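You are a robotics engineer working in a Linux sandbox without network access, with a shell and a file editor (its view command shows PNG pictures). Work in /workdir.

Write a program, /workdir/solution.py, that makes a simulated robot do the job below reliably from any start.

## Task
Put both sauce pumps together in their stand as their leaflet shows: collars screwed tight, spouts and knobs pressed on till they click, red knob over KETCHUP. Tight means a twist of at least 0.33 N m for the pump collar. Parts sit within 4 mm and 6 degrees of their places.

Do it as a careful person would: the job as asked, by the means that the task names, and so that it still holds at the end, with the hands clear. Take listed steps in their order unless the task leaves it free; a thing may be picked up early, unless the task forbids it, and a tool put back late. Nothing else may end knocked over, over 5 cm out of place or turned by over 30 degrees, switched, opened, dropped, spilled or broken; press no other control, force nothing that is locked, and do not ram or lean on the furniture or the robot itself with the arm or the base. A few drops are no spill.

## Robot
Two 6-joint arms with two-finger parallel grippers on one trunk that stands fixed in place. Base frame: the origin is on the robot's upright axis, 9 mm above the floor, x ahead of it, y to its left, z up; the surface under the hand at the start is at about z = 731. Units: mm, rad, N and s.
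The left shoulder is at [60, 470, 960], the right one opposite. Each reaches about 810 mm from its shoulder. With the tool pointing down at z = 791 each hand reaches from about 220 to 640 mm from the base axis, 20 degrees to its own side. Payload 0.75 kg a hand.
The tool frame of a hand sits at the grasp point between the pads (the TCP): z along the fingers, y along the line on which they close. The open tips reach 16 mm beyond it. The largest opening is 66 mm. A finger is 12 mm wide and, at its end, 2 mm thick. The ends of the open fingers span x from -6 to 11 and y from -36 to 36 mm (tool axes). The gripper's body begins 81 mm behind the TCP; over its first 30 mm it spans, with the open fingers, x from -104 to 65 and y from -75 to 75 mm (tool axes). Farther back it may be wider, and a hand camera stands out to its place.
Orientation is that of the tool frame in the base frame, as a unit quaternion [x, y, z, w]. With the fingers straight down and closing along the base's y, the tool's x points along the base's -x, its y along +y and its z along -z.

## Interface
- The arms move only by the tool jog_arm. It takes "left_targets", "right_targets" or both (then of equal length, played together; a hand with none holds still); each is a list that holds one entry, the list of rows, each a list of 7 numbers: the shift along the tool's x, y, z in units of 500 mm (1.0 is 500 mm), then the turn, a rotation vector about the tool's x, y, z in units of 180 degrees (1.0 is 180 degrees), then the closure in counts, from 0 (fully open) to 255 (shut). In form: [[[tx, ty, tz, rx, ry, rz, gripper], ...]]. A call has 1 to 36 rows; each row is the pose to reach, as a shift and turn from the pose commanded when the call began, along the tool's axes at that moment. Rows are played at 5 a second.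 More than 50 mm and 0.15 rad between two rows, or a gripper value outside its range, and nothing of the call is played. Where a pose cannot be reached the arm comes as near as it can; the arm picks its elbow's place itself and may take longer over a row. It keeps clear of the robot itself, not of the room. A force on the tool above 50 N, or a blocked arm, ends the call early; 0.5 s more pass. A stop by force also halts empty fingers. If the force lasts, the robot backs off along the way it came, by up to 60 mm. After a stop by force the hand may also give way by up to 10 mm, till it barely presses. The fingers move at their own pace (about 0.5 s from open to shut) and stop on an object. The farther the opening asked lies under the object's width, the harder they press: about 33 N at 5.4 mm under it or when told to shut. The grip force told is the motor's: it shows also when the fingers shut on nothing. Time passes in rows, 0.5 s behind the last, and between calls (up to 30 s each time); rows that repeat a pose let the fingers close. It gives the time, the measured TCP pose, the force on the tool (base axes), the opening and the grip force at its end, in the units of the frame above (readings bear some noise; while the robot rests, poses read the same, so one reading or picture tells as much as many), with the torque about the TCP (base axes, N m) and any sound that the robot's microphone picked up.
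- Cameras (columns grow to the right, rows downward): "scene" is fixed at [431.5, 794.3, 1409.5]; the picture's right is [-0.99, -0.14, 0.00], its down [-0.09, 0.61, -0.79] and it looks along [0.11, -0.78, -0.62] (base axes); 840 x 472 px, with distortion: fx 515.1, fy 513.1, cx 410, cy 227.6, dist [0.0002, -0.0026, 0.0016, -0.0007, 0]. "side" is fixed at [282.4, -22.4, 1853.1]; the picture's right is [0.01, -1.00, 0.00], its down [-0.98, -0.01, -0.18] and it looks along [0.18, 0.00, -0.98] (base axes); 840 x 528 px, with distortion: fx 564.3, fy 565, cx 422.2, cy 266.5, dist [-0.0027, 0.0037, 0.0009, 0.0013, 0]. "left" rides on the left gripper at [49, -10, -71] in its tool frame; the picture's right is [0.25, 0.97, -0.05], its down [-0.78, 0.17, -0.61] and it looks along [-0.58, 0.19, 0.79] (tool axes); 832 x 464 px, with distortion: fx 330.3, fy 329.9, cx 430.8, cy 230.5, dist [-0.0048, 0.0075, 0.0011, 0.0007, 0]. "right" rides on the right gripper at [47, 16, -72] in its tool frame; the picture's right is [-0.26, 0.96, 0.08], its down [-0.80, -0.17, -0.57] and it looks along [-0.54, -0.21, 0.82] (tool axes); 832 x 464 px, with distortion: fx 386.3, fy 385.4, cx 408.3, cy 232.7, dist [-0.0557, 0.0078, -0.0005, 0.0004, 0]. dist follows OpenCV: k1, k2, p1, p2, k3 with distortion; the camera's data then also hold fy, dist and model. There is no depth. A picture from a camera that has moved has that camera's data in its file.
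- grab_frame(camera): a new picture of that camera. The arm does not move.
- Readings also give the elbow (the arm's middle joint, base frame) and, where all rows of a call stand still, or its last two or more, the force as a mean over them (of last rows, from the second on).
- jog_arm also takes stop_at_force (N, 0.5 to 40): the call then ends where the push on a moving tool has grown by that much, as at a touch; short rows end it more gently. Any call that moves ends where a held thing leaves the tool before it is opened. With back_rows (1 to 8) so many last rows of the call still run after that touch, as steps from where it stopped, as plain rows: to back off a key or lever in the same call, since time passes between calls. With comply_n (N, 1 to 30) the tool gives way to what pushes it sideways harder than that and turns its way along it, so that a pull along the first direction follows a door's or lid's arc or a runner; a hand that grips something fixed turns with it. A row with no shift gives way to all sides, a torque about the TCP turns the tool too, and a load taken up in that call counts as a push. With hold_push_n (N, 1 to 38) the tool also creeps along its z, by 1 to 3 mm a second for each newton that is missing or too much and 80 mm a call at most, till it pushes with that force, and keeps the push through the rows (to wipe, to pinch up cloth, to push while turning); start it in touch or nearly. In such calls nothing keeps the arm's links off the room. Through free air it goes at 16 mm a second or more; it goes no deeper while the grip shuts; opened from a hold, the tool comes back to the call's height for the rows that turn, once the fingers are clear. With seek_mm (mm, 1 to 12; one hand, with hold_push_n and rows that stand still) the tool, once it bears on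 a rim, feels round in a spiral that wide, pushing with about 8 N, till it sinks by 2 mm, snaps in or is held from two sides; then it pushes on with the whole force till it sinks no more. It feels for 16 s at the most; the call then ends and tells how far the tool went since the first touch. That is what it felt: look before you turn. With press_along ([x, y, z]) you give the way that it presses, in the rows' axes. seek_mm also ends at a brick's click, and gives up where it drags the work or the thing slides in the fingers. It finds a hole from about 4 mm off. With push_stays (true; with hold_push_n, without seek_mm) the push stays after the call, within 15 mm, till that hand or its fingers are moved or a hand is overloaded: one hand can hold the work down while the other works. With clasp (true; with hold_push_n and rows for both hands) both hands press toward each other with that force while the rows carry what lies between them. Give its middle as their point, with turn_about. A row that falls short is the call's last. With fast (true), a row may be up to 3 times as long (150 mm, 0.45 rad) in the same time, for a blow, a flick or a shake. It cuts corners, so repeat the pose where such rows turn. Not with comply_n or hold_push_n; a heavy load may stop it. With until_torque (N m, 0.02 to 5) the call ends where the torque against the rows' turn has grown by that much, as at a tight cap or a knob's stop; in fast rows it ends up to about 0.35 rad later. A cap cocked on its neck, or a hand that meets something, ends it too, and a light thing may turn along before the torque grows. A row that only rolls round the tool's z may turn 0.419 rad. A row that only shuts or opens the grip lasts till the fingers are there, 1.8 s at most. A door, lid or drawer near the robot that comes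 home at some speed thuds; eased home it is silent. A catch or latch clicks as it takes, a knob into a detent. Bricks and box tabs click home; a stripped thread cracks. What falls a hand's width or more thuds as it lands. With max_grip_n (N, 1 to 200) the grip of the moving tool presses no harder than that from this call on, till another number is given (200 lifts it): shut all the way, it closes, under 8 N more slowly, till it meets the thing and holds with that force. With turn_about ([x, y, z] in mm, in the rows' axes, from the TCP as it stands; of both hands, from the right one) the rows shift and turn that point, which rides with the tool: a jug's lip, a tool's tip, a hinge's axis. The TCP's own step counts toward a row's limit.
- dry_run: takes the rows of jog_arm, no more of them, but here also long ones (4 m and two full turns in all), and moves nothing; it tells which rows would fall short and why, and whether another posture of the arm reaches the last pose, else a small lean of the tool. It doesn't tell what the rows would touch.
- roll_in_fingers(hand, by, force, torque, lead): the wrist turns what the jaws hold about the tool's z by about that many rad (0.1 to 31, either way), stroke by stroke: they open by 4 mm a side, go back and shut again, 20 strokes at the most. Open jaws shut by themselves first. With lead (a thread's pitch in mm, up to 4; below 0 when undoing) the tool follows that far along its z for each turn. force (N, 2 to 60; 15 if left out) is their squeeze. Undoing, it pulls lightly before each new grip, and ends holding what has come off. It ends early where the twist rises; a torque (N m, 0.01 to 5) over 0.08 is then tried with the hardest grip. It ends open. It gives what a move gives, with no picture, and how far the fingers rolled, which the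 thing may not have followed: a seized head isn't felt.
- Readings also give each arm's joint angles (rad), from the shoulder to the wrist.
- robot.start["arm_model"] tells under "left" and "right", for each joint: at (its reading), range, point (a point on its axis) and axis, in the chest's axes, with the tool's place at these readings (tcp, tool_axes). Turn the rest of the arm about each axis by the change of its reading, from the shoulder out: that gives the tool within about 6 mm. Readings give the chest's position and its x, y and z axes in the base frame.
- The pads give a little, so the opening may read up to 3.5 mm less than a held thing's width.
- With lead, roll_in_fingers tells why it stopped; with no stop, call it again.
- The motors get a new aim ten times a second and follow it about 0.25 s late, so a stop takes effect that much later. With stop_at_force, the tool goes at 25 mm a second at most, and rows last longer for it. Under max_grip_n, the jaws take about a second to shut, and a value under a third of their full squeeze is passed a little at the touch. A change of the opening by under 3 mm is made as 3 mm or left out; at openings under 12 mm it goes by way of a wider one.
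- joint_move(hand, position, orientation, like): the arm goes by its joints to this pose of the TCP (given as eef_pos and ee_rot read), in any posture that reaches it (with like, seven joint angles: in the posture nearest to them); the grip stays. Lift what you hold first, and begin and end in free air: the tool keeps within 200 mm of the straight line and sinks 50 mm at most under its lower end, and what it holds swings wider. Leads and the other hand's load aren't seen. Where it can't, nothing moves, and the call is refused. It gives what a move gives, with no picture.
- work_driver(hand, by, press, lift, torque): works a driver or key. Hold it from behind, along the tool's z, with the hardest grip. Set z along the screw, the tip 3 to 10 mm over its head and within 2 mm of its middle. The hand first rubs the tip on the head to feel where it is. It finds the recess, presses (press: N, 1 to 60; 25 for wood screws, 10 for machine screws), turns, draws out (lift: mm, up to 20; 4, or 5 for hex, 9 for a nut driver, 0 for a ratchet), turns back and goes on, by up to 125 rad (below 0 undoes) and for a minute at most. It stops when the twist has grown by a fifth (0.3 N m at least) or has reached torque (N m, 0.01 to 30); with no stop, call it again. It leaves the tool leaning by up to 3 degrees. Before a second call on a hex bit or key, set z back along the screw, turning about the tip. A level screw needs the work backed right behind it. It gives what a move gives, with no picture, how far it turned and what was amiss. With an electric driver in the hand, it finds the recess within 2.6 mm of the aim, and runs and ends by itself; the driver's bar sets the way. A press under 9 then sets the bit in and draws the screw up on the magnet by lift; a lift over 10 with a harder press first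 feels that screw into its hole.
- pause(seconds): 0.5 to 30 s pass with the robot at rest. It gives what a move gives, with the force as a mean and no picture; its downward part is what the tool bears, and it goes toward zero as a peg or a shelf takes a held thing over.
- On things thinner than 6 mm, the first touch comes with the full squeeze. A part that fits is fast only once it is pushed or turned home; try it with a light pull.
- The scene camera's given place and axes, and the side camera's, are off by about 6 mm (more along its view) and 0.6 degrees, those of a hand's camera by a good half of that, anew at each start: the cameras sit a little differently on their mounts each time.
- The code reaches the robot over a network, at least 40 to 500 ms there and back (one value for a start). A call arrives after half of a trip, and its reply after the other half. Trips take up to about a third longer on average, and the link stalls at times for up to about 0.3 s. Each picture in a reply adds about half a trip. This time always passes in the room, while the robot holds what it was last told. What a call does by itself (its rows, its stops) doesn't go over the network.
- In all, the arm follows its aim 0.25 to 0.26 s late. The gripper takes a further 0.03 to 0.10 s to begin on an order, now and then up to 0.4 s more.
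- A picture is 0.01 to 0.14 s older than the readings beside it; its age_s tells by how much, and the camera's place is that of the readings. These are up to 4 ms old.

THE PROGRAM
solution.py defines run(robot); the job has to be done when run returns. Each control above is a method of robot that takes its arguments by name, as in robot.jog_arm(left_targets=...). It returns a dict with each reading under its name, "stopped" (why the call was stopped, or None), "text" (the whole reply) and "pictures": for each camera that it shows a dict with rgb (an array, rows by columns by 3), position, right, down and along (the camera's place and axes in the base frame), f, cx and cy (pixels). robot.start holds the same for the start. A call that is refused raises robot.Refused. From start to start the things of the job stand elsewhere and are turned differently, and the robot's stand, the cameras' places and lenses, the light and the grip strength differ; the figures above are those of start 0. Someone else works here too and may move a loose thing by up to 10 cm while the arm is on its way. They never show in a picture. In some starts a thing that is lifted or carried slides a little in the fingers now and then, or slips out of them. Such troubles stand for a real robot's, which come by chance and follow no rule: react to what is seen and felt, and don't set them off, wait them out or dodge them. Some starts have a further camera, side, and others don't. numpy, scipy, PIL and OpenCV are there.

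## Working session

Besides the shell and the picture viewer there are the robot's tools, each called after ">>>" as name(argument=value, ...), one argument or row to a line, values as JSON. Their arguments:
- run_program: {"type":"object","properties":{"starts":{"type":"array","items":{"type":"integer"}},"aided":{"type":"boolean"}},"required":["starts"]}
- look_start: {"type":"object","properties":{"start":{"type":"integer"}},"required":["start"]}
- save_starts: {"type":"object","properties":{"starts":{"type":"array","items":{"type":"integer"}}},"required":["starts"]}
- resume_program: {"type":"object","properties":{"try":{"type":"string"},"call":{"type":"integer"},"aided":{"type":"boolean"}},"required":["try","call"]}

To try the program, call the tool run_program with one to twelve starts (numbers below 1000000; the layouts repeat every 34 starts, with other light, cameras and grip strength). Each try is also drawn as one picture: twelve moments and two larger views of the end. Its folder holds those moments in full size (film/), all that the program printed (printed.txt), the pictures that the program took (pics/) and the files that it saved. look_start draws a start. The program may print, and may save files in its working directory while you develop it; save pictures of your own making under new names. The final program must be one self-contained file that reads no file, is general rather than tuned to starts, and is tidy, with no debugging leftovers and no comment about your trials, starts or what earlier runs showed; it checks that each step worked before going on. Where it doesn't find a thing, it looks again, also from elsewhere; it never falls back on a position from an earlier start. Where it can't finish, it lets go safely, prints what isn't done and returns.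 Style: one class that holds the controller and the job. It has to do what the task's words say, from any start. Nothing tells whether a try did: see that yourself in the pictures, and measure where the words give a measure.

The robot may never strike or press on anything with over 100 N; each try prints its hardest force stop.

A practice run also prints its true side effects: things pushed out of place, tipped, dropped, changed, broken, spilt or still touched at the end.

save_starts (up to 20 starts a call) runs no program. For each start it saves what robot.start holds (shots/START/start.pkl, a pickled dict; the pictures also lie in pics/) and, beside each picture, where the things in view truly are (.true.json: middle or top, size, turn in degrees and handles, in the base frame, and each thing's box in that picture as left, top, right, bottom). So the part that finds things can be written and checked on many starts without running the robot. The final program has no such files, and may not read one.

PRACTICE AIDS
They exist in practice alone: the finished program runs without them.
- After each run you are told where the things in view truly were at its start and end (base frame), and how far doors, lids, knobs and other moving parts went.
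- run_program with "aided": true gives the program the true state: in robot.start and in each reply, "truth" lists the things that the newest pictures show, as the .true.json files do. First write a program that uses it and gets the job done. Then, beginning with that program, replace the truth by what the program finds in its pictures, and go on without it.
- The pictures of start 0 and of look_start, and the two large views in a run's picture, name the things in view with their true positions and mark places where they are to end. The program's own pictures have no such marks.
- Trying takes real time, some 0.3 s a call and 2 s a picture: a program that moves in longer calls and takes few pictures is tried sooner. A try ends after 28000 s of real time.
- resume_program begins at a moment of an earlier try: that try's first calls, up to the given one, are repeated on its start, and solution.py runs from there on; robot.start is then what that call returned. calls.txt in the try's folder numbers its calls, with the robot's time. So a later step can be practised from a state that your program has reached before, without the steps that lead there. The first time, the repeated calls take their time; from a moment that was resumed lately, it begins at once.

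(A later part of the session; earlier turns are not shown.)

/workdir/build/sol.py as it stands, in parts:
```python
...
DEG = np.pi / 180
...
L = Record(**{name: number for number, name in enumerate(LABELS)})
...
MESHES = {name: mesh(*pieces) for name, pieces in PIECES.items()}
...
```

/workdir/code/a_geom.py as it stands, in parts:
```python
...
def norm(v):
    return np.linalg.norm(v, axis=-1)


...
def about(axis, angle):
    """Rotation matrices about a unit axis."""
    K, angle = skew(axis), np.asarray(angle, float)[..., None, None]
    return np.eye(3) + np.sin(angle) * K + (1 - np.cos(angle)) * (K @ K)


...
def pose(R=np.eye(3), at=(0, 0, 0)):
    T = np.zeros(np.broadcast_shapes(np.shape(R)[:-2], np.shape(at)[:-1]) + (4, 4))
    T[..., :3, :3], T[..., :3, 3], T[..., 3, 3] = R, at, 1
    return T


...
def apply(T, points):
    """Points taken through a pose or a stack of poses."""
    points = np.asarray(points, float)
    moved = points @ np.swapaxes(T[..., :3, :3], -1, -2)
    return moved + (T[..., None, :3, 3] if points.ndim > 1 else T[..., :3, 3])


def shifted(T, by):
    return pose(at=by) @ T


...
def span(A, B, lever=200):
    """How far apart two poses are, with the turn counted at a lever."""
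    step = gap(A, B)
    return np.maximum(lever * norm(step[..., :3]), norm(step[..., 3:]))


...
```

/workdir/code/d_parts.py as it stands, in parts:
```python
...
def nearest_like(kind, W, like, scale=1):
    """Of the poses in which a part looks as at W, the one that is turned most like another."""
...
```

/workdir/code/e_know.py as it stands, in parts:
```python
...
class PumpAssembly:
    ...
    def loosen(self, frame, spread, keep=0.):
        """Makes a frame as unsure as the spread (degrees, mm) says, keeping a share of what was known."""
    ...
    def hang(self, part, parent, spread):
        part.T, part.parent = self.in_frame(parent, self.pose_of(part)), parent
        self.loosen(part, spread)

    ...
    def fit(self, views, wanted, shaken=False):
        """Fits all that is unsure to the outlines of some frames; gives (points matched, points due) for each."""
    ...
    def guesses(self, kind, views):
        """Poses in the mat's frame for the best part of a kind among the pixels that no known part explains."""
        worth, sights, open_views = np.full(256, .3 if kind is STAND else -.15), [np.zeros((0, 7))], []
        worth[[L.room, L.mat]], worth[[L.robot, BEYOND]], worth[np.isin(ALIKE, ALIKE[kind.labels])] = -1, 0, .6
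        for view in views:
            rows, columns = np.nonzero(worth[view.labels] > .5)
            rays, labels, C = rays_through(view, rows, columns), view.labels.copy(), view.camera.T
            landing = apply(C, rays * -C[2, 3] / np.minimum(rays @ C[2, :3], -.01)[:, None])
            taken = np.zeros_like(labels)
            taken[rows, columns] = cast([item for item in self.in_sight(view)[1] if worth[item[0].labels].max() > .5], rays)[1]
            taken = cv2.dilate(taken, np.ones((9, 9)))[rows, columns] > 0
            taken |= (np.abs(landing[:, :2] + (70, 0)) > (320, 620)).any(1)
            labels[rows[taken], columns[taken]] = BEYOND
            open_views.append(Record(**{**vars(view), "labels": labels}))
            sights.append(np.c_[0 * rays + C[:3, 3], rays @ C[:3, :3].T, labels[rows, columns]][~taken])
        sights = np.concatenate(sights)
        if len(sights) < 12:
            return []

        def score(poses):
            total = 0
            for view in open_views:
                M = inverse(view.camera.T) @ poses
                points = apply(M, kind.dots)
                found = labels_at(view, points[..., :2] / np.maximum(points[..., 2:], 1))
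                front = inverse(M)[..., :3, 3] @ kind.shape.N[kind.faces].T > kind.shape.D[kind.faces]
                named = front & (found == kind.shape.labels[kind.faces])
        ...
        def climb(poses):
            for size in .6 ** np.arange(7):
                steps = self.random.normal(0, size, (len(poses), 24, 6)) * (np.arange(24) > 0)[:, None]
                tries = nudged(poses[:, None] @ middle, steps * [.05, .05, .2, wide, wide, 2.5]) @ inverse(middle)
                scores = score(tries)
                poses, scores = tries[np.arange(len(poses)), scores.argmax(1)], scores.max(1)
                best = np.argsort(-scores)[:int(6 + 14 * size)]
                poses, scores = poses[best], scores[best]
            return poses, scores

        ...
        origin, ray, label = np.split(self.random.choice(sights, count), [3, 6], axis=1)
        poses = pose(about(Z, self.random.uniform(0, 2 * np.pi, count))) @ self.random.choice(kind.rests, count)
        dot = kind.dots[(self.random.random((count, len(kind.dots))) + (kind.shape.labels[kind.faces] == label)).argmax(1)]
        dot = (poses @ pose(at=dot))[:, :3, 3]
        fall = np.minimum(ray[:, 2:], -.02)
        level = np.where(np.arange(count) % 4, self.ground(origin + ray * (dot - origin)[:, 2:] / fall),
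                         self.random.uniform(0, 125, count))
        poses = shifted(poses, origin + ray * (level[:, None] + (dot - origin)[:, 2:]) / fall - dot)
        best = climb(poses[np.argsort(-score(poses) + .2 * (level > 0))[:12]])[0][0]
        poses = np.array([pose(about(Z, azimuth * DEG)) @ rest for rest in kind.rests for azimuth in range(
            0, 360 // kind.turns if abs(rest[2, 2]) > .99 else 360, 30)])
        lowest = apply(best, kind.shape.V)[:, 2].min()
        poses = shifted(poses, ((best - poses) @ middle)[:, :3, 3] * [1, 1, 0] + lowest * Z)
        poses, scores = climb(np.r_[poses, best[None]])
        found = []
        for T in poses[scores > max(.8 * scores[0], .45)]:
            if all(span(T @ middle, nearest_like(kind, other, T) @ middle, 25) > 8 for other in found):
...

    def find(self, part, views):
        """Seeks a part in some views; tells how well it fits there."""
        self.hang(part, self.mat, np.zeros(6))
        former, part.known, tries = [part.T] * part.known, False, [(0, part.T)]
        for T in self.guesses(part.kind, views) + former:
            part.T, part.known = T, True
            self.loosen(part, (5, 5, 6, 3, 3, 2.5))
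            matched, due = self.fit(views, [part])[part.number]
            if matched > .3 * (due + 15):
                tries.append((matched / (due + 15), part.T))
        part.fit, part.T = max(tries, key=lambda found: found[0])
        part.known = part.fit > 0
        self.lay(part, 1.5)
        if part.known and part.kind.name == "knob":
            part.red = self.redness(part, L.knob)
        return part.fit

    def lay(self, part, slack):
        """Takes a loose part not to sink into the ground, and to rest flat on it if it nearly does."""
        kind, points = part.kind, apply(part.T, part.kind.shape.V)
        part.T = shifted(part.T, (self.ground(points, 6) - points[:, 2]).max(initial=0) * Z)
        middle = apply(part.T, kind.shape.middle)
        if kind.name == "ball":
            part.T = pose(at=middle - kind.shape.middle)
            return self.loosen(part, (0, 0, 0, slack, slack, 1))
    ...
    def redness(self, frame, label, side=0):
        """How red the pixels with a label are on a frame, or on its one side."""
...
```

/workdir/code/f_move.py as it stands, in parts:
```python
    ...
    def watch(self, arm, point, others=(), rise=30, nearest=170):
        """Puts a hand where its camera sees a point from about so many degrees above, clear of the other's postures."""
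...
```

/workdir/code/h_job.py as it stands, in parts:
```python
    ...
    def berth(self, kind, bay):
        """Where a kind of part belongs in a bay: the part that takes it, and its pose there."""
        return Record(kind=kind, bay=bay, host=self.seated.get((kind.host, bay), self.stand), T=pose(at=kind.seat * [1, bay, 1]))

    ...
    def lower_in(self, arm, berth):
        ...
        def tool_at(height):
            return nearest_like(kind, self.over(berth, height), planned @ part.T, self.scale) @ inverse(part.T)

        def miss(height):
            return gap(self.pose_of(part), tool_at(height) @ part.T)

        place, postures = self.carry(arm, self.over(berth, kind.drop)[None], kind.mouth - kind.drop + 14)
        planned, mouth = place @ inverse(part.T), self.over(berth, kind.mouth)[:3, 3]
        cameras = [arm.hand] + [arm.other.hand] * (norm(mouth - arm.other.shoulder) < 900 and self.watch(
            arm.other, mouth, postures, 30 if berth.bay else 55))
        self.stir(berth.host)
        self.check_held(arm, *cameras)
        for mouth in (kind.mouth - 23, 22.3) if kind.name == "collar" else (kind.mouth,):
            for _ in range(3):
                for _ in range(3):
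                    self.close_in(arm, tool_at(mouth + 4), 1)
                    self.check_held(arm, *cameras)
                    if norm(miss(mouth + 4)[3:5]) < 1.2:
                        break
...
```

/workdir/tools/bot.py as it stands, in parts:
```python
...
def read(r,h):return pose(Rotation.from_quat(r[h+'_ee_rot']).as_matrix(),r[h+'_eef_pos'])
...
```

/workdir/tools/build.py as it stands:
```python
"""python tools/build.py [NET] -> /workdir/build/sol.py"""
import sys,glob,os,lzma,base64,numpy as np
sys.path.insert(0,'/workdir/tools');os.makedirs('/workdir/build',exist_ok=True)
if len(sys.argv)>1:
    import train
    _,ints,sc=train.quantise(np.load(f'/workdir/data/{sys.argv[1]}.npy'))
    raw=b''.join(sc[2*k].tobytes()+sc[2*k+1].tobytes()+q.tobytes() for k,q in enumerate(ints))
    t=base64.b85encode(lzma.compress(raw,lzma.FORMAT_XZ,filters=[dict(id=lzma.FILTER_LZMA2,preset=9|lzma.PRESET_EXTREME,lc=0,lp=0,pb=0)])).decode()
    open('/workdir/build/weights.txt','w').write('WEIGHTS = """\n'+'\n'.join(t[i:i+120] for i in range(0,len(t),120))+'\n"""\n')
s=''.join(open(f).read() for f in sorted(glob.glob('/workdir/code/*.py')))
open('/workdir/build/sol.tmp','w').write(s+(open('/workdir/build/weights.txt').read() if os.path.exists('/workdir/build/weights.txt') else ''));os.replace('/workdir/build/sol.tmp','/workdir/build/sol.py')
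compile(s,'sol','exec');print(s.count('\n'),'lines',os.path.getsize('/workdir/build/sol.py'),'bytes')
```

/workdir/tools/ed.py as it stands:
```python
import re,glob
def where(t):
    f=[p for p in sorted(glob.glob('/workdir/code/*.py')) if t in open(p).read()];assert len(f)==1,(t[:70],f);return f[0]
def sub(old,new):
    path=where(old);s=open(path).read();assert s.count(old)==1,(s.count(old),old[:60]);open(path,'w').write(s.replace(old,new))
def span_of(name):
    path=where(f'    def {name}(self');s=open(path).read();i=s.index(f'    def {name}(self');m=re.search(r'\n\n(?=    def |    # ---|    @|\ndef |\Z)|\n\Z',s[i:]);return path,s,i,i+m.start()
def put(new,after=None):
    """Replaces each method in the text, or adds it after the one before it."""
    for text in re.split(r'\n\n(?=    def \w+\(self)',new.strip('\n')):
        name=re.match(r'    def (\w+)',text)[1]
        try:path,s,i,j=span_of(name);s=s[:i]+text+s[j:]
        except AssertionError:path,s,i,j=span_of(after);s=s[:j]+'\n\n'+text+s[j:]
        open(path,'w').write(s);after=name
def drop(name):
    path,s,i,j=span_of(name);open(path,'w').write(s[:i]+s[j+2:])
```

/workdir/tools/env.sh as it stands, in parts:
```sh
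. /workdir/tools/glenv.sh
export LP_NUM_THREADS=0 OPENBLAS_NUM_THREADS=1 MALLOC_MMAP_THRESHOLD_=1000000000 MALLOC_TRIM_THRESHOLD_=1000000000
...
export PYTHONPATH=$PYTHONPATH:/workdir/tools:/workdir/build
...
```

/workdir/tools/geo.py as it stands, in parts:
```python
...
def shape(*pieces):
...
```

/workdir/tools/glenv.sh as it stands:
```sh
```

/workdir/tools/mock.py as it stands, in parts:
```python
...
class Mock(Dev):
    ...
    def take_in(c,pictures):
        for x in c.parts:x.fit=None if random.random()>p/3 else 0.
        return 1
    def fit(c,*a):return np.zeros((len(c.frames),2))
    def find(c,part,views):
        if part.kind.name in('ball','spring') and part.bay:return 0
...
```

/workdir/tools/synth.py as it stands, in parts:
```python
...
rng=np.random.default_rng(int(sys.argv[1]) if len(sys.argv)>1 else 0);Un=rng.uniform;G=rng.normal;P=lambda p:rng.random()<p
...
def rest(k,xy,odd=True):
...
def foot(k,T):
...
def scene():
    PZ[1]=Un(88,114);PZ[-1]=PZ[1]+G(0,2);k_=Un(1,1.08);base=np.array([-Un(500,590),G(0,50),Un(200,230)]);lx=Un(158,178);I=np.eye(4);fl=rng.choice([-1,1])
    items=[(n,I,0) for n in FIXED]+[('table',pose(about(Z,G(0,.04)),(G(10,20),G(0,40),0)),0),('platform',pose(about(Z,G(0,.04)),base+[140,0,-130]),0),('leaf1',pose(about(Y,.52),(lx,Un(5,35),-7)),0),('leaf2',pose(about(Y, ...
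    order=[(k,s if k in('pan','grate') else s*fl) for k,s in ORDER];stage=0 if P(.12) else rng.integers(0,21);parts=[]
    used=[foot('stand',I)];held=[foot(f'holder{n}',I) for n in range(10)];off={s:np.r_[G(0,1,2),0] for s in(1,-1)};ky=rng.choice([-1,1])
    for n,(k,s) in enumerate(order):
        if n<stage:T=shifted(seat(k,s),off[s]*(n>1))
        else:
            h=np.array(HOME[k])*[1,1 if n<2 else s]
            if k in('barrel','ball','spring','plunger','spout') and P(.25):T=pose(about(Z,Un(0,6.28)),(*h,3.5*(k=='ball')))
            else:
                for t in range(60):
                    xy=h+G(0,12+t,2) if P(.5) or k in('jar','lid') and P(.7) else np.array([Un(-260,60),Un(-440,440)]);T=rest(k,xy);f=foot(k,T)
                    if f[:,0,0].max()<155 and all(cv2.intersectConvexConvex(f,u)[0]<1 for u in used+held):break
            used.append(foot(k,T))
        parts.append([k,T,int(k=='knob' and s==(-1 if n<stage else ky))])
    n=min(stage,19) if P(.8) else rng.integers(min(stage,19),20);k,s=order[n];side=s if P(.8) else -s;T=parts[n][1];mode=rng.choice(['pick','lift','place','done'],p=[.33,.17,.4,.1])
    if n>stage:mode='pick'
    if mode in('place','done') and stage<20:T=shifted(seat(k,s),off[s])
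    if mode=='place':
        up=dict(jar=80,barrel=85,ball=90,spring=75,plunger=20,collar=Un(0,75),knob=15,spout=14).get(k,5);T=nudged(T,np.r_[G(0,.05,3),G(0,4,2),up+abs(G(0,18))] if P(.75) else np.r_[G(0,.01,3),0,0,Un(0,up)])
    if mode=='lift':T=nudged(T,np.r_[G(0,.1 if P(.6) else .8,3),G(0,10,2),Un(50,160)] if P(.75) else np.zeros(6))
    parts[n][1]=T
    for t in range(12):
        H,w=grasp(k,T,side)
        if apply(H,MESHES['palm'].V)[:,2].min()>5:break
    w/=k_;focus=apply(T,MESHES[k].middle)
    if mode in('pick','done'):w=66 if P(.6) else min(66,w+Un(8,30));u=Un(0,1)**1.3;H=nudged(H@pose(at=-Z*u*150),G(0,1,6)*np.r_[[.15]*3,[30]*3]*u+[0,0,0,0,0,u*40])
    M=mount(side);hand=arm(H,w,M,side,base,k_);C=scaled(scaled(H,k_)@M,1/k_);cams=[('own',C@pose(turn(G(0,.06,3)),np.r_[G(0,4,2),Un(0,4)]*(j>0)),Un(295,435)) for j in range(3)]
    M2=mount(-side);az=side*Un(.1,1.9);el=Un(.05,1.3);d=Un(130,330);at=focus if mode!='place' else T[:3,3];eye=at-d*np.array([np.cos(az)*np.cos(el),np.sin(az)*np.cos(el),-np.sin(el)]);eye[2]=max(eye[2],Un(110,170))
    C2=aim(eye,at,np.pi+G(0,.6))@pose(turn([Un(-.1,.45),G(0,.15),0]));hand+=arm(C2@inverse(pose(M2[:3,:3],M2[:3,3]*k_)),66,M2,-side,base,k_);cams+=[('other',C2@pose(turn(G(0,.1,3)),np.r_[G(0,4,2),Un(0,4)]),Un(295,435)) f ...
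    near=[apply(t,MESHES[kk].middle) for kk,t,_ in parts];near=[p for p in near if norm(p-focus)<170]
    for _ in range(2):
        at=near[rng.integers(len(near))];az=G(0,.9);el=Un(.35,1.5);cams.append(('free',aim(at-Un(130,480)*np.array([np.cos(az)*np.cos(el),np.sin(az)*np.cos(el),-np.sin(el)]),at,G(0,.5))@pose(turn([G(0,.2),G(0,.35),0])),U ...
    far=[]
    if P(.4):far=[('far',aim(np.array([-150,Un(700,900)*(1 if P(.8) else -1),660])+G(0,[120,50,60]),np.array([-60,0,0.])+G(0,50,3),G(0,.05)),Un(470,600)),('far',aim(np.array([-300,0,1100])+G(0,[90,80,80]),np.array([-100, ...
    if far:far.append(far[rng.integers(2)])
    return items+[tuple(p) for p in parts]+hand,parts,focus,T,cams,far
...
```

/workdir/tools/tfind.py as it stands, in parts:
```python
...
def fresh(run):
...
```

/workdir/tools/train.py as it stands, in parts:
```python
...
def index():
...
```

```bash
cd /workdir && . tools/env.sh && cat > /tmp/e.py <<'EOF'
from ed import *
s=open('code/e_know.py').read()
a=s.index('        best = climb(poses[np.argsort(-score(poses)');b=s.index('    def find(self')
s=s[:a]+'''        poses = poses[np.argsort(-score(poses) + .2 * (level > 0))]
        turned = np.array([pose(about(Z, azimuth * DEG)) @ rest for rest in kind.rests for azimuth in range(
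            0, 360 // kind.turns if abs(rest[2, 2]) > .99 else 360, 30)])
        for _ in range(4):
            best = climb(poses[:12])[0][0]
            lowest = apply(best, kind.shape.V)[:, 2].min()
            near, scores = climb(np.r_[shifted(turned, ((best - turned) @ middle)[:, :3, 3] * [1, 1, 0] + lowest * Z), best[None]])
            found = []
            for T in near[scores > max(.8 * scores[0], .3)]:
                if len(found) < 5 and all(span(T @ middle, nearest_like(kind, other, T) @ middle, 25) > 8 for other in found):
                    found.append(T)
            yield found
            poses = poses[np.argsort(norm(((poses - best) @ middle)[:, :2, 3]) < 50, kind="stable")]

'''+s[b:]
open('code/e_know.py','w').write(s)
sub('''        if len(sights) < 12:
            return []
''','''        if len(sights) < 12:
            return
''')
sub('''"""Poses in the mat's frame for the best part of a kind among the pixels that no known part explains."""''','''"""Place by place, likely poses (in the mat's frame) of a kind of part among the pixels that no known part explains."""''')
sub('steps * [.05, .05, .2, wide, wide, 2.5]','steps * [.07, .07, .2, wide, wide, 2.5]')
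put('''
    def find(self, part, views):
        """Seeks a part in some views; tells how well it fits there."""
        self.hang(part, self.mat, np.zeros(6))
        former, part.known, tries = [part.T] * part.known, False, [(0, part.T)]
        for poses in itertools.chain([former], self.guesses(part.kind, views)):
            for part.T in poses:
                for _ in range(2):
                    part.known = True
                    self.loosen(part, (5, 5, 6, 3, 3, 2.5))
                    matched, due = self.fit(views, [part])[part.number]
                    tries += [(matched / (due + 15), part.T)] * int(matched > .3 * (due + 15))
                    if not .15 < matched / (due + 15) < .65:
                        break
            part.known = False
            if max(found[0] for found in tries) > .5:
                break
        part.fit, part.T = max(tries, key=lambda found: found[0])
        part.known = bool(part.fit > 0)
        self.lay(part, 1.5)
        if part.known and part.kind.name == "knob":
            part.red = self.redness(part, L.knob)
        return part.fit
''')
s=open('tools/synth.py').read()
s=s.replace("PZ={}\n","PZ={};import os;SMALL=os.environ.get('SMALL')\n")
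s=s.replace("PZ[1]=Un(88,114)","PZ[1]=Un(88,114) if P(.3) else G(90.5,1)")
s=s.replace(";parts=[]\n",";parts=[]\n    if SMALL and P(.75):stage=rng.choice([10,11,12,13,16,17,18,18,18,19,19,19,20])\n")
s=s.replace("    n=min(stage,19) if P(.8)","""    extra=[]
    for k in rng.choice(['spout','spout','spring','spring','plunger','plunger','ball','knob','grate'],16)[:16*bool(SMALL)]:
        for t in range(20):
            xy=np.array([Un(-290,-170),Un(-480,480)] if P(.5) else [Un(-200,120),rng.choice([-1,1])*Un(400,560)])
            for _ in range(8):
                T=rest(k,xy)
                if abs(T[2,2])<.5 or k in('ball','grate'):break
            f=foot(k,T)
            if all(cv2.intersectConvexConvex(f,u)[0]<1 for u in used+held):
                used.append(f);same=[p for p in parts[stage:stage+1] if p[0]==k]
                if same and P(.6):same[0][1]=T
                else:extra.append([k,T,int(k=='knob' and P(.5))])
                break
    parts+=extra
    n=min(stage,19) if P(.8)""")
s=s.replace("""    for _ in range(2):
        at=near""","""    if extra:near=[apply(t,MESHES[kk].middle) for kk,t,_ in extra]
    for _ in range(5 if extra else 2):
        at=near""")
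open('tools/synth.py','w').write(s)
EOF
python /tmp/e.py && python tools/build.py && (python tools/tfind.py 018_3 n=2 > /tmp/d0.txt & python tools/tfind.py 018_7 n=2; wait; cat /tmp/d0.txt); (SMALL=1 python tools/synth.py 5 & python tools/mock.py 018_4 .03 | sort | uniq -c; wait)
```

```text
1764 lines 426787 bytes
018_7 17s mean 0.64 spo:0.50[-29,-407,5]t98 spo:0.00[-29,-407,5]t96 plu:0.48[-13,-134,36]t0 spr:0.00[0,0,24]t0 bal:0.49[-112,-407,7]t0
018_7 14s mean 0.64 spo:0.52[-29,-407,5]t98 spo:0.00[-29,-407,5]t96 plu:0.49[-13,-134,36]t0 spr:0.00[0,0,24]t0 bal:0.49[-112,-407,7]t0
018_3 13s mean 0.71 spo:0.49[-31,-396,4]t88 plu:0.58[-34,-261,36]t0 plu:0.54[-227,64,0]t94 bal:0.58[-106,-402,8]t0
018_3 12s mean 0.71 spo:0.49[-31,-396,4]t89 plu:0.57[-34,-261,36]t0 plu:0.54[-227,64,0]t94
      1 Not done: collar, knob, spout
      3 Trouble: the right arm was blocked
      1 calls 243 time 667
0.11667448541392451
```

```bash
cd /workdir && . tools/env.sh && tail -30 /tmp/mock_start4/trace.txt | cut -c1-130 | head -14; cat > /tmp/t.py <<'EOF'
import tfind,view
from dev import *
c=tfind.fresh('018_7')
ps=[p for p in c.parts if p.kind.name=='spout'];c.find(ps[1],c.views)
for p in ps[0],[p for p in c.parts if p.kind.name=='spring'][1]:
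  p.known=False
  for G in list(c.guesses(p.kind,c.views)):
    print('place')
    for T in G:
        p.T=T;p.known=True;c.loosen(p,(5,5,6,3,3,2.5));m=c.fit(c.views,[p])[p.number];c.loosen(p,np.zeros(6))
        print(apply(T,p.kind.shape.middle),T[2,:3],'->',apply(p.T,p.kind.shape.middle),m,[c.fit([v],[p])[p.number].astype(int).tolist() for v in c.views]);p.known=False
EOF
python /tmp/t.py | sed 's/\[0, 0\], //g'
```

```text
 232  638.4    widest_swing collar#35
 232  638.4     -> {arm=right grip=[-1.5  0.  22. ] t35 a0 first=1.70 last=-0.46}
 233  642.6    travel right [ 580.5 -110.5  907.3] t35 a97 err [ 0. -0.  0.] 
 234  645.0     glide right [ 579.3 -101.5  878.7] t35 a97 err [ 0. -0. -0.] [-0. -0.  0.] F [0. 0. 0.] Mz 0.7 w 55.08496662735047
 235  646.9    sweep -26 0 0.7 [0. 0. 0.] 55.084966627350475 [-0.  0.  0. -0.]
 236  650.4    sweep -66 12 0.7 [0. 0. 0.] 46.15740307050402 [-0. -0. -0. -0.]
 236  650.4    collar 5.73 [-0.  0.  8.] [0. 0. 0.] None stand [ 0.2 -0.1] 0.1
 237  653.8    sweep 40 0 0.7 [0. 0. 0.] 55.084966627350475 [-0.  0.  0.  0.]
 238  655.5    sweep -2 200 0.7 [0. 0. 0.] 46.15740307050402 [-0.  0.  0.  0.]
 238  655.5    withdraw right
 239  656.6     open_to right 55.08 -> 55.084966627350475
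 240  658.5     glide right [ 568.8 -109.7  918.8] t35 a43 err [0. 0. 0.] [ 0. -0. -0.] F [0. 0. 0.] Mz 0.7 w 55.084966627350475
 240  658.5    check_seat collar#35 right
 240  658.5     pose_in collar [ 0. -0.  0. -0.  0.  8.] NoneTraceback (most recent call last):
  File "/tmp/t.py", line 4, in <module>
    ps=[p for p in c.parts if p.kind.name=='spout'];c.find(ps[1],c.views)
                                                    ~~~~~~^^^^^^^^^^^^^^^
  File "/workdir/build/sol.py", line 966, in find
    former, part.known, tries = [part.T] * part.known, False, [(0, part.T)]
                                ~~~~~~~~~^~~~~~~~~~~~
TypeError: can't multiply sequence by non-int of type 'numpy.bool'
```

```bash
cd /workdir && . tools/env.sh && cat > /tmp/e.py <<'EOF'
from ed import *
sub('[part.T] * part.known, False','[part.T] if part.known else [], False')
sub('''        cameras = [arm.hand] + [arm.other.hand] * (norm(mouth - arm.other.shoulder) < 900 and self.watch(
            arm.other, mouth, postures, 30 if berth.bay else 55))
''','''        watched = norm(mouth - arm.other.shoulder) < 900 and self.watch(arm.other, mouth, postures, 30 if berth.bay else 55)
        cameras = [arm.hand, arm.other.hand] if watched else [arm.hand]
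''')
s=open('tools/mock.py').read()
s=s.replace("        return 1\n","        for x in c.parts:\n            if x.kind.name=='collar' and x.bay:x.T=pose(at=x.kind.seat+max(8-x.turned/2.2,0)*Z)\n        return 1\n")
open('tools/mock.py','w').write(s)
EOF
python /tmp/e.py && python tools/build.py && (python tools/mock.py 018_4 .03 | sort | uniq -c & python /tmp/t.py | sed 's/\[0, 0\], //g'; wait)
```

```text
1764 lines 426821 bytes
      2 Trouble: the right arm was blocked
place
place
place
place
place
[  54.  -439.9   -2.4] [ 1.  -0.1 -0.1] -> [  52.6 -440.7   -1.7] [ 72. 321.] [[10, 41], [27, 60], [9, 37], [5, 20], [7, 60], [5, 43], [11, 60]]
place
place
placeTraceback (most recent call last):
  File "/workdir/tools/mock.py", line 34, in <module>
    c.run();print('calls',R.n,'time',round(F.t))
    ~~~~~^^
  File "/workdir/build/sol.py", line 1756, in run
    left = list(itertools.dropwhile(lambda step: ready and self.put_in(*step), self.steps()))
  File "/workdir/build/sol.py", line 1756, in <lambda>
    left = list(itertools.dropwhile(lambda step: ready and self.put_in(*step), self.steps()))
                                                           ~~~~~~~~~~~^^^^^^^
  File "/workdir/tools/dev.py", line 78, in g
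    try:r=f(c,*a,**k)
          ~^^^^^^^^^^
  File "/workdir/build/sol.py", line 1752, in put_in
    return self.persist(20, self.advance, self.berth(kind, bay))
           ~~~~~~~~~~~~^^^^^^^^^^^^^^^^^^^^^^^^^^^^^^^^^^^^^^^^^
  File "/workdir/tools/dev.py", line 56, in persist
    def persist(c,times,step,*a):return True if step==c.survey and c.surveyed else super().persist(times,step,*a)
                                                                                   ~~~~~~~~~~~~~~~^^^^^^^^^^^^^^^
  File "/workdir/build/sol.py", line 1739, in persist
    if step(*arguments):
       ~~~~^^^^^^^^^^^^
  File "/workdir/build/sol.py", line 1713, in advance
    self.insert(arm, berth)
    ~~~~~~~~~~~^^^^^^^^^^^^
  File "/workdir/tools/dev.py", line 78, in g
    try:r=f(c,*a,**k)
          ~^^^^^^^^^^
  File "/workdir/build/sol.py", line 1542, in insert
    self.check_seat(part, *cameras)
    ~~~~~~~~~~~~~~~^^^^^^^^^^^^^^^^
  File "/workdir/tools/dev.py", line 78, in g
    try:r=f(c,*a,**k)
          ~^^^^^^^^^^
  File "/workdir/build/sol.py", line 1561, in check_seat
    shows = self.inspect(part, *cameras)
  File "/workdir/tools/dev.py", line 87, in g
    if a[0].fit is not None and a[0].fit!=R.fits.get(a[0].number):R.say('refit',short(a[0]),f'{a[0].fit:.2f}',pdesc(c.pose_of(a[0])),t)
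                                          ^^^^^^^^^^
AttributeError: 'function' object has no attribute 'get'
```

```bash
cd /workdir && cat tools/env.sh && cat tools/dev.py && cat dev.json && wc -l code/*.py
```

```text
. /workdir/tools/glenv.sh
export LP_NUM_THREADS=0 OPENBLAS_NUM_THREADS=1 MALLOC_MMAP_THRESHOLD_=1000000000 MALLOC_TRIM_THRESHOLD_=1000000000
bgrun(){ python -c "import subprocess,sys;subprocess.Popen(sys.argv[2:],stdout=open(sys.argv[1],'w'),stderr=subprocess.STDOUT,stdin=subprocess.DEVNULL,start_new_session=True,preexec_fn=lambda:__import__('os').nice(15))" "$@"; }
waittrain(){ for i in $(seq 1 114); do pgrep -f "python3.13 tools/train.py" >/dev/null || break; sleep 5; done; }
train2(){ rm -f /dev/shm/n*.bin; bgrun /tmp/train11.log python tools/train.py "$@"; sleep 3; bgrun /tmp/train12.log python tools/train.py "$@"; }
export PYTHONPATH=$PYTHONPATH:/workdir/tools:/workdir/build
tr_(){ awk -v a=$2 -v b=$3 '$1>=a && $1<=b' $(python -c "import view;print(view.folder('$1'))")/trace.txt | grep -v " trace \|  -> (\[" | sed -E 's/ +/ /g;s/\[ /[/g;s/^ ([0-9]+) [0-9.]+/\1/;s/ \([0-9.]+s\)//;s/ left / L /;s/ right / R /' | cut -c1-${4:-150}; }
"""Development wrapper: logs calls, looks and states. Options in /workdir/dev.json."""
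import sys,os,json,pickle,gzip,time,glob,traceback,shutil,functools,numpy as np
sys.path[:0]=['/workdir/build']
import sol
from sol import *
np.set_printoptions(precision=1,suppress=True,linewidth=170)
def desc(T):z=T[:3,2];return f'{T[:3,3]} t{np.degrees(np.arccos(np.clip(-z[2],-1,1))):.0f} a{np.degrees(np.arctan2(z[1],z[0])):.0f}'
def pdesc(T):return f'{T[:3,3]} tilt {np.degrees(np.arccos(np.clip(T[2,2],-1,1))):.1f} yaw {np.degrees(heading(T)):.1f}'
def short(v):
    if isinstance(v,Record):
        if hasattr(v,'hand'):return v.hand
        if hasattr(v,'kind'):return f'{v.kind.name}#{getattr(v,"number",v.bay)}'
        if hasattr(v,'name'):return v.name
        if hasattr(v,'number'):return str(v.shape)
        return '{'+' '.join(f'{k}={short(x)}' for k,x in vars(v).items())+'}'
    if isinstance(v,np.ndarray):return desc(v) if v.shape==(4,4) else str(v) if v.size<8 else f'arr{v.shape}'
    if isinstance(v,(tuple,list)):return '('+','.join(short(x) for x in v[:6])+')'
    if isinstance(v,dict):return ','.join(map(str,v))
    if isinstance(v,float):return f'{v:.2f}'
    return str(v)
def save(c,path):
    d={k:v for k,v in vars(c).items() if k not in('robot','net')}
    with gzip.open(path,'wb',1) as f:pickle.dump(d,f)
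def load(path,robot=None,cls=None):
    c=object.__new__(cls or PumpAssembly);vars(c).update(pickle.load(gzip.open(path)));c.robot=robot;c.net=sol.load_net()
    if not hasattr(c,'mat'):
        c.mat,c.stand=c.frames[:2];c.mat.shape,c.stand.shape='mat','stand';c.stand.T=np.eye(4);c.landmarks.pop(1);c.stand.kind,c.stand.bay,c.stand.fit=STAND,None,None;c.parts.insert(0,c.stand);c.surveyed=True;c.clicks=0
        for p in c.seated.values():
            if p.parent is c.mat:p.parent=c.stand
            if p.kind.name in('ball','spring'):p.T=pose(at=KINDS[p.kind.name].seat)
        for a in c.arms:a.squeeze=200;a.last_opening=a.opening
    for p in c.parts:
        p.kind=KINDS.get(p.kind.name,STAND)
        if not hasattr(p,'home'):p.home=p.bay is not None;p.picks=p.turned=p.clicks=0
    return c
class Logged:
    def __init__(s,robot,n=0):s.r=robot;s.start=robot.start;s.n=n;s.t=robot.start.get('time',0);s.f=open('trace.txt','w',1);s.depth=0;s.log=open('calls.pkl','wb');s.looks=open('looks.pkl','wb');s.pic={};s.truth=None;s.mark=n;s.began=time.time()
    def say(s,*a):print(f'{s.n:4} {s.t:6.1f} '+' '*s.depth,*a,file=s.f)
    def __getattr__(s,name):
        def call(**k):
            if s.n-s.mark>OPT.get('patience',130) or time.time()-s.began>60*OPT.get('minutes',70):raise SystemExit('dev limit')
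            try:r=getattr(s.r,name)(**k)
            except s.r.Refused as e:s.say('REFUSED',name,e);raise
            s.n+=1;s.t=r.get('time',s.t)
            for cam in r.get('pictures') or {}:s.pic[cam]=s.n
            if r.get('truth'):s.truth=r['truth']
            pickle.dump((s.n,name,k,{a:b for a,b in r.items() if a!='pictures'}),s.log);s.log.flush()
            ex=[l for l in r['text'].split('\n') if 'ound' in l and 'round' not in l or 'heard' in l or 'microph' in l]
            if r.get('stopped') or ex:s.say('!!',r.get('stopped'),*ex)
            return r
        return s.r.Refused if name=='Refused' else call
QUIET=set('''scale add_part listen add_frame loosen size angles base_of pose_of in_world in_frame hang twists belief believe in_sight fit take_in look ground guesses lay note_pose note play drive reach
 trace room obstacles load apart routes grips_of crowding strain holds spots berth over stir check_grip grips_well advance check_held make_room run pictures persist steps seat pose_in fetch lower_in'''.split())
class Dev(PumpAssembly):
    def steps(c):return [(k,b) for k,b in super().steps() if not((k.name,b) in c.seated and c.seated[k.name,b].home) and k.name not in OPT.get('skip',[]) and b*OPT.get('bay',{}).get(os.getcwd().split('_start')[1].split('_')[0],0)>=0]
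    def persist(c,times,step,*a):return True if step==c.survey and c.surveyed else super().persist(times,step,*a)
    def take_in(c,pictures,*a,**k):
        t=time.process_time();r=super().take_in(pictures,*a,**k);R=c.robot
        frames=[(f.shape,c.pose_of(f),c.size(f),getattr(f,'fit',None),f.number,bool(f.parent and f.parent.arm)) for f in c.frames if f.shape and f.known]
        for name,v in zip(pictures,c.views[-len(pictures):]):
            pickle.dump(dict(n=R.pic.get(name,0),name=name,pic={k:x for k,x in pictures[name].items() if k!='rgb'},labels=cv2.imencode('.png',v.labels)[1],C=c.pose_of(v.camera),frames=frames,truth=R.truth,
                             offsets=c.offsets,tools={a.hand:(c.pose_of(a.tool),float(a.width),c.angles(a)) for a in c.arms}),R.looks)
        R.looks.flush();R.fits={p.number:p.fit for p in c.parts};R.say('look',*pictures,f'stand {r:.2f}',' '.join(f'{p.kind.name[:3]}{p.number}:{p.fit:.2f}' for p in c.parts if p.fit is not None and (p.fit<.6 or p.parent.arm or p is getattr(c,'focus',None))),f'({time.process_time()-t:.1f}s)',
                              *[f'held {pdesc(c.pose_of(a.held))}' for a in c.arms if a.held]);return r
def traced(name):
    f=getattr(PumpAssembly,name)
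    def g(c,*a,**k):
        R=c.robot
        if name in OPT.get('keep',['put_in','insert','screw','seek','set_down','pick','push_home','recover']):
            vs=c.views;c.views=[Record(**{**vars(v),'rgb':None}) for v in vs] if c.seated else vs;save(c,f'state_{R.n:04}_{name}.pkl');c.views=vs
        if name=='approach':c.focus=a[1]
        if name in('put_in','screw','push_home'):
            R.mark=R.n;R.say('real',round((time.time()-R.began)/60,1))
            if name=='put_in' and a[0].name==OPT.get('until'):raise SystemExit('dev end')
        leaf=name in('glide','open_to','travel','get_in_step','find','plan','choose','redness','inspect')
        if not leaf and name!='close_in':R.say(name,*map(short,a),*[f'{x}={short(y)}' for x,y in k.items()])
        R.depth+=1;t=time.process_time()
        try:r=f(c,*a,**k)
        except Exception as e:R.say('xx',name,repr(e)[:200]);raise
        finally:R.depth-=1
        t=time.process_time()-t;t=f'({t:.1f}s)' if t>.3 else ''
        if name=='glide':e=gap(a[1],c.pose_of(a[0].tool));R.say(name,a[0].hand,desc(a[1]),'err',e[3:],np.degrees(e[:3]),'F',a[0].force,'Mz',a[0].moment[2],'w',a[0].width,*map(short,k.values()))
        elif name=='open_to':R.say(name,a[0].hand,short(float(a[1])),'->',a[0].width)
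        elif name in('travel','get_in_step'):R.say(name,a[0].hand,desc(c.pose_of(a[0].tool)),'err',gap(links(a[0].shoulder,a[1])[3],c.base_of(a[0].tool))[3:] if a[1:] else '',t)
        elif name=='find':R.say(name,short(a[0]),f'{a[0].fit:.2f}',pdesc(c.pose_of(a[0])),t)
        elif name=='inspect':
            if a[0].fit is not None and a[0].fit!=R.fits.get(a[0].number):R.say('refit',short(a[0]),f'{a[0].fit:.2f}',pdesc(c.pose_of(a[0])),t)
        elif leaf:R.say(name,*map(short,a),'->',short(r),t)
        elif r is not None and name not in('carry',) and not(name in('close_in','watch') and r):R.say(' ->',short(r))
        return r
    return g
OPT=json.load(open('/workdir/dev.json')) if os.path.exists('/workdir/dev.json') else {}
for n,f in vars(PumpAssembly).items():
    if callable(f) and n not in QUIET and n not in OPT.get('quiet',[]) and not n.startswith('_') and not isinstance(f,staticmethod):setattr(Dev,n,traced(n))
def run(robot):
    t0=time.process_time();open('code.py.txt','w').write(open('/workdir/build/sol.py').read().split('\nWEIGHTS = ')[0])
    if robot.start.get('time',0)>0:
        here=os.getcwd().split('_start')[1].split('_')[0]
        path=[p for p in OPT['states'] if p.split('_start')[1].split('/')[0].split('_')[0]==here][0];R=Logged(robot,int(path.split('state_')[1][:4]));c=load('/workdir/runs/'+path,R,Dev)
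    else:R=Logged(robot);c=Dev(R)
    try:
        if OPT.get('script'):exec(open('/workdir/'+OPT['script']).read(),{**globals(),'c':c,'R':R})
        else:c.run()
    except SystemExit as e:R.say(e);print(e)
    except Exception:R.say(traceback.format_exc());print(traceback.format_exc()[-400:])
    save(c,f'state_{R.n:04}_end.pkl');print(f'calls {R.n} time {R.t:.0f} cpu {time.process_time()-t0:.0f} seated {len(c.seated)}')
{"minutes":42,"patience":190,"skip":["pan","grate","ball"],"bay":{"4":-1,"20":1,"3":1,"7":-1}}
  317 code/a_geom.py
   98 code/b_sight.py
  108 code/c_arms.py
  134 code/d_parts.py
  356 code/e_know.py
  214 code/f_move.py
   90 code/g_plan.py
  442 code/h_job.py
    5 code/z_end.py
 1764 total
```

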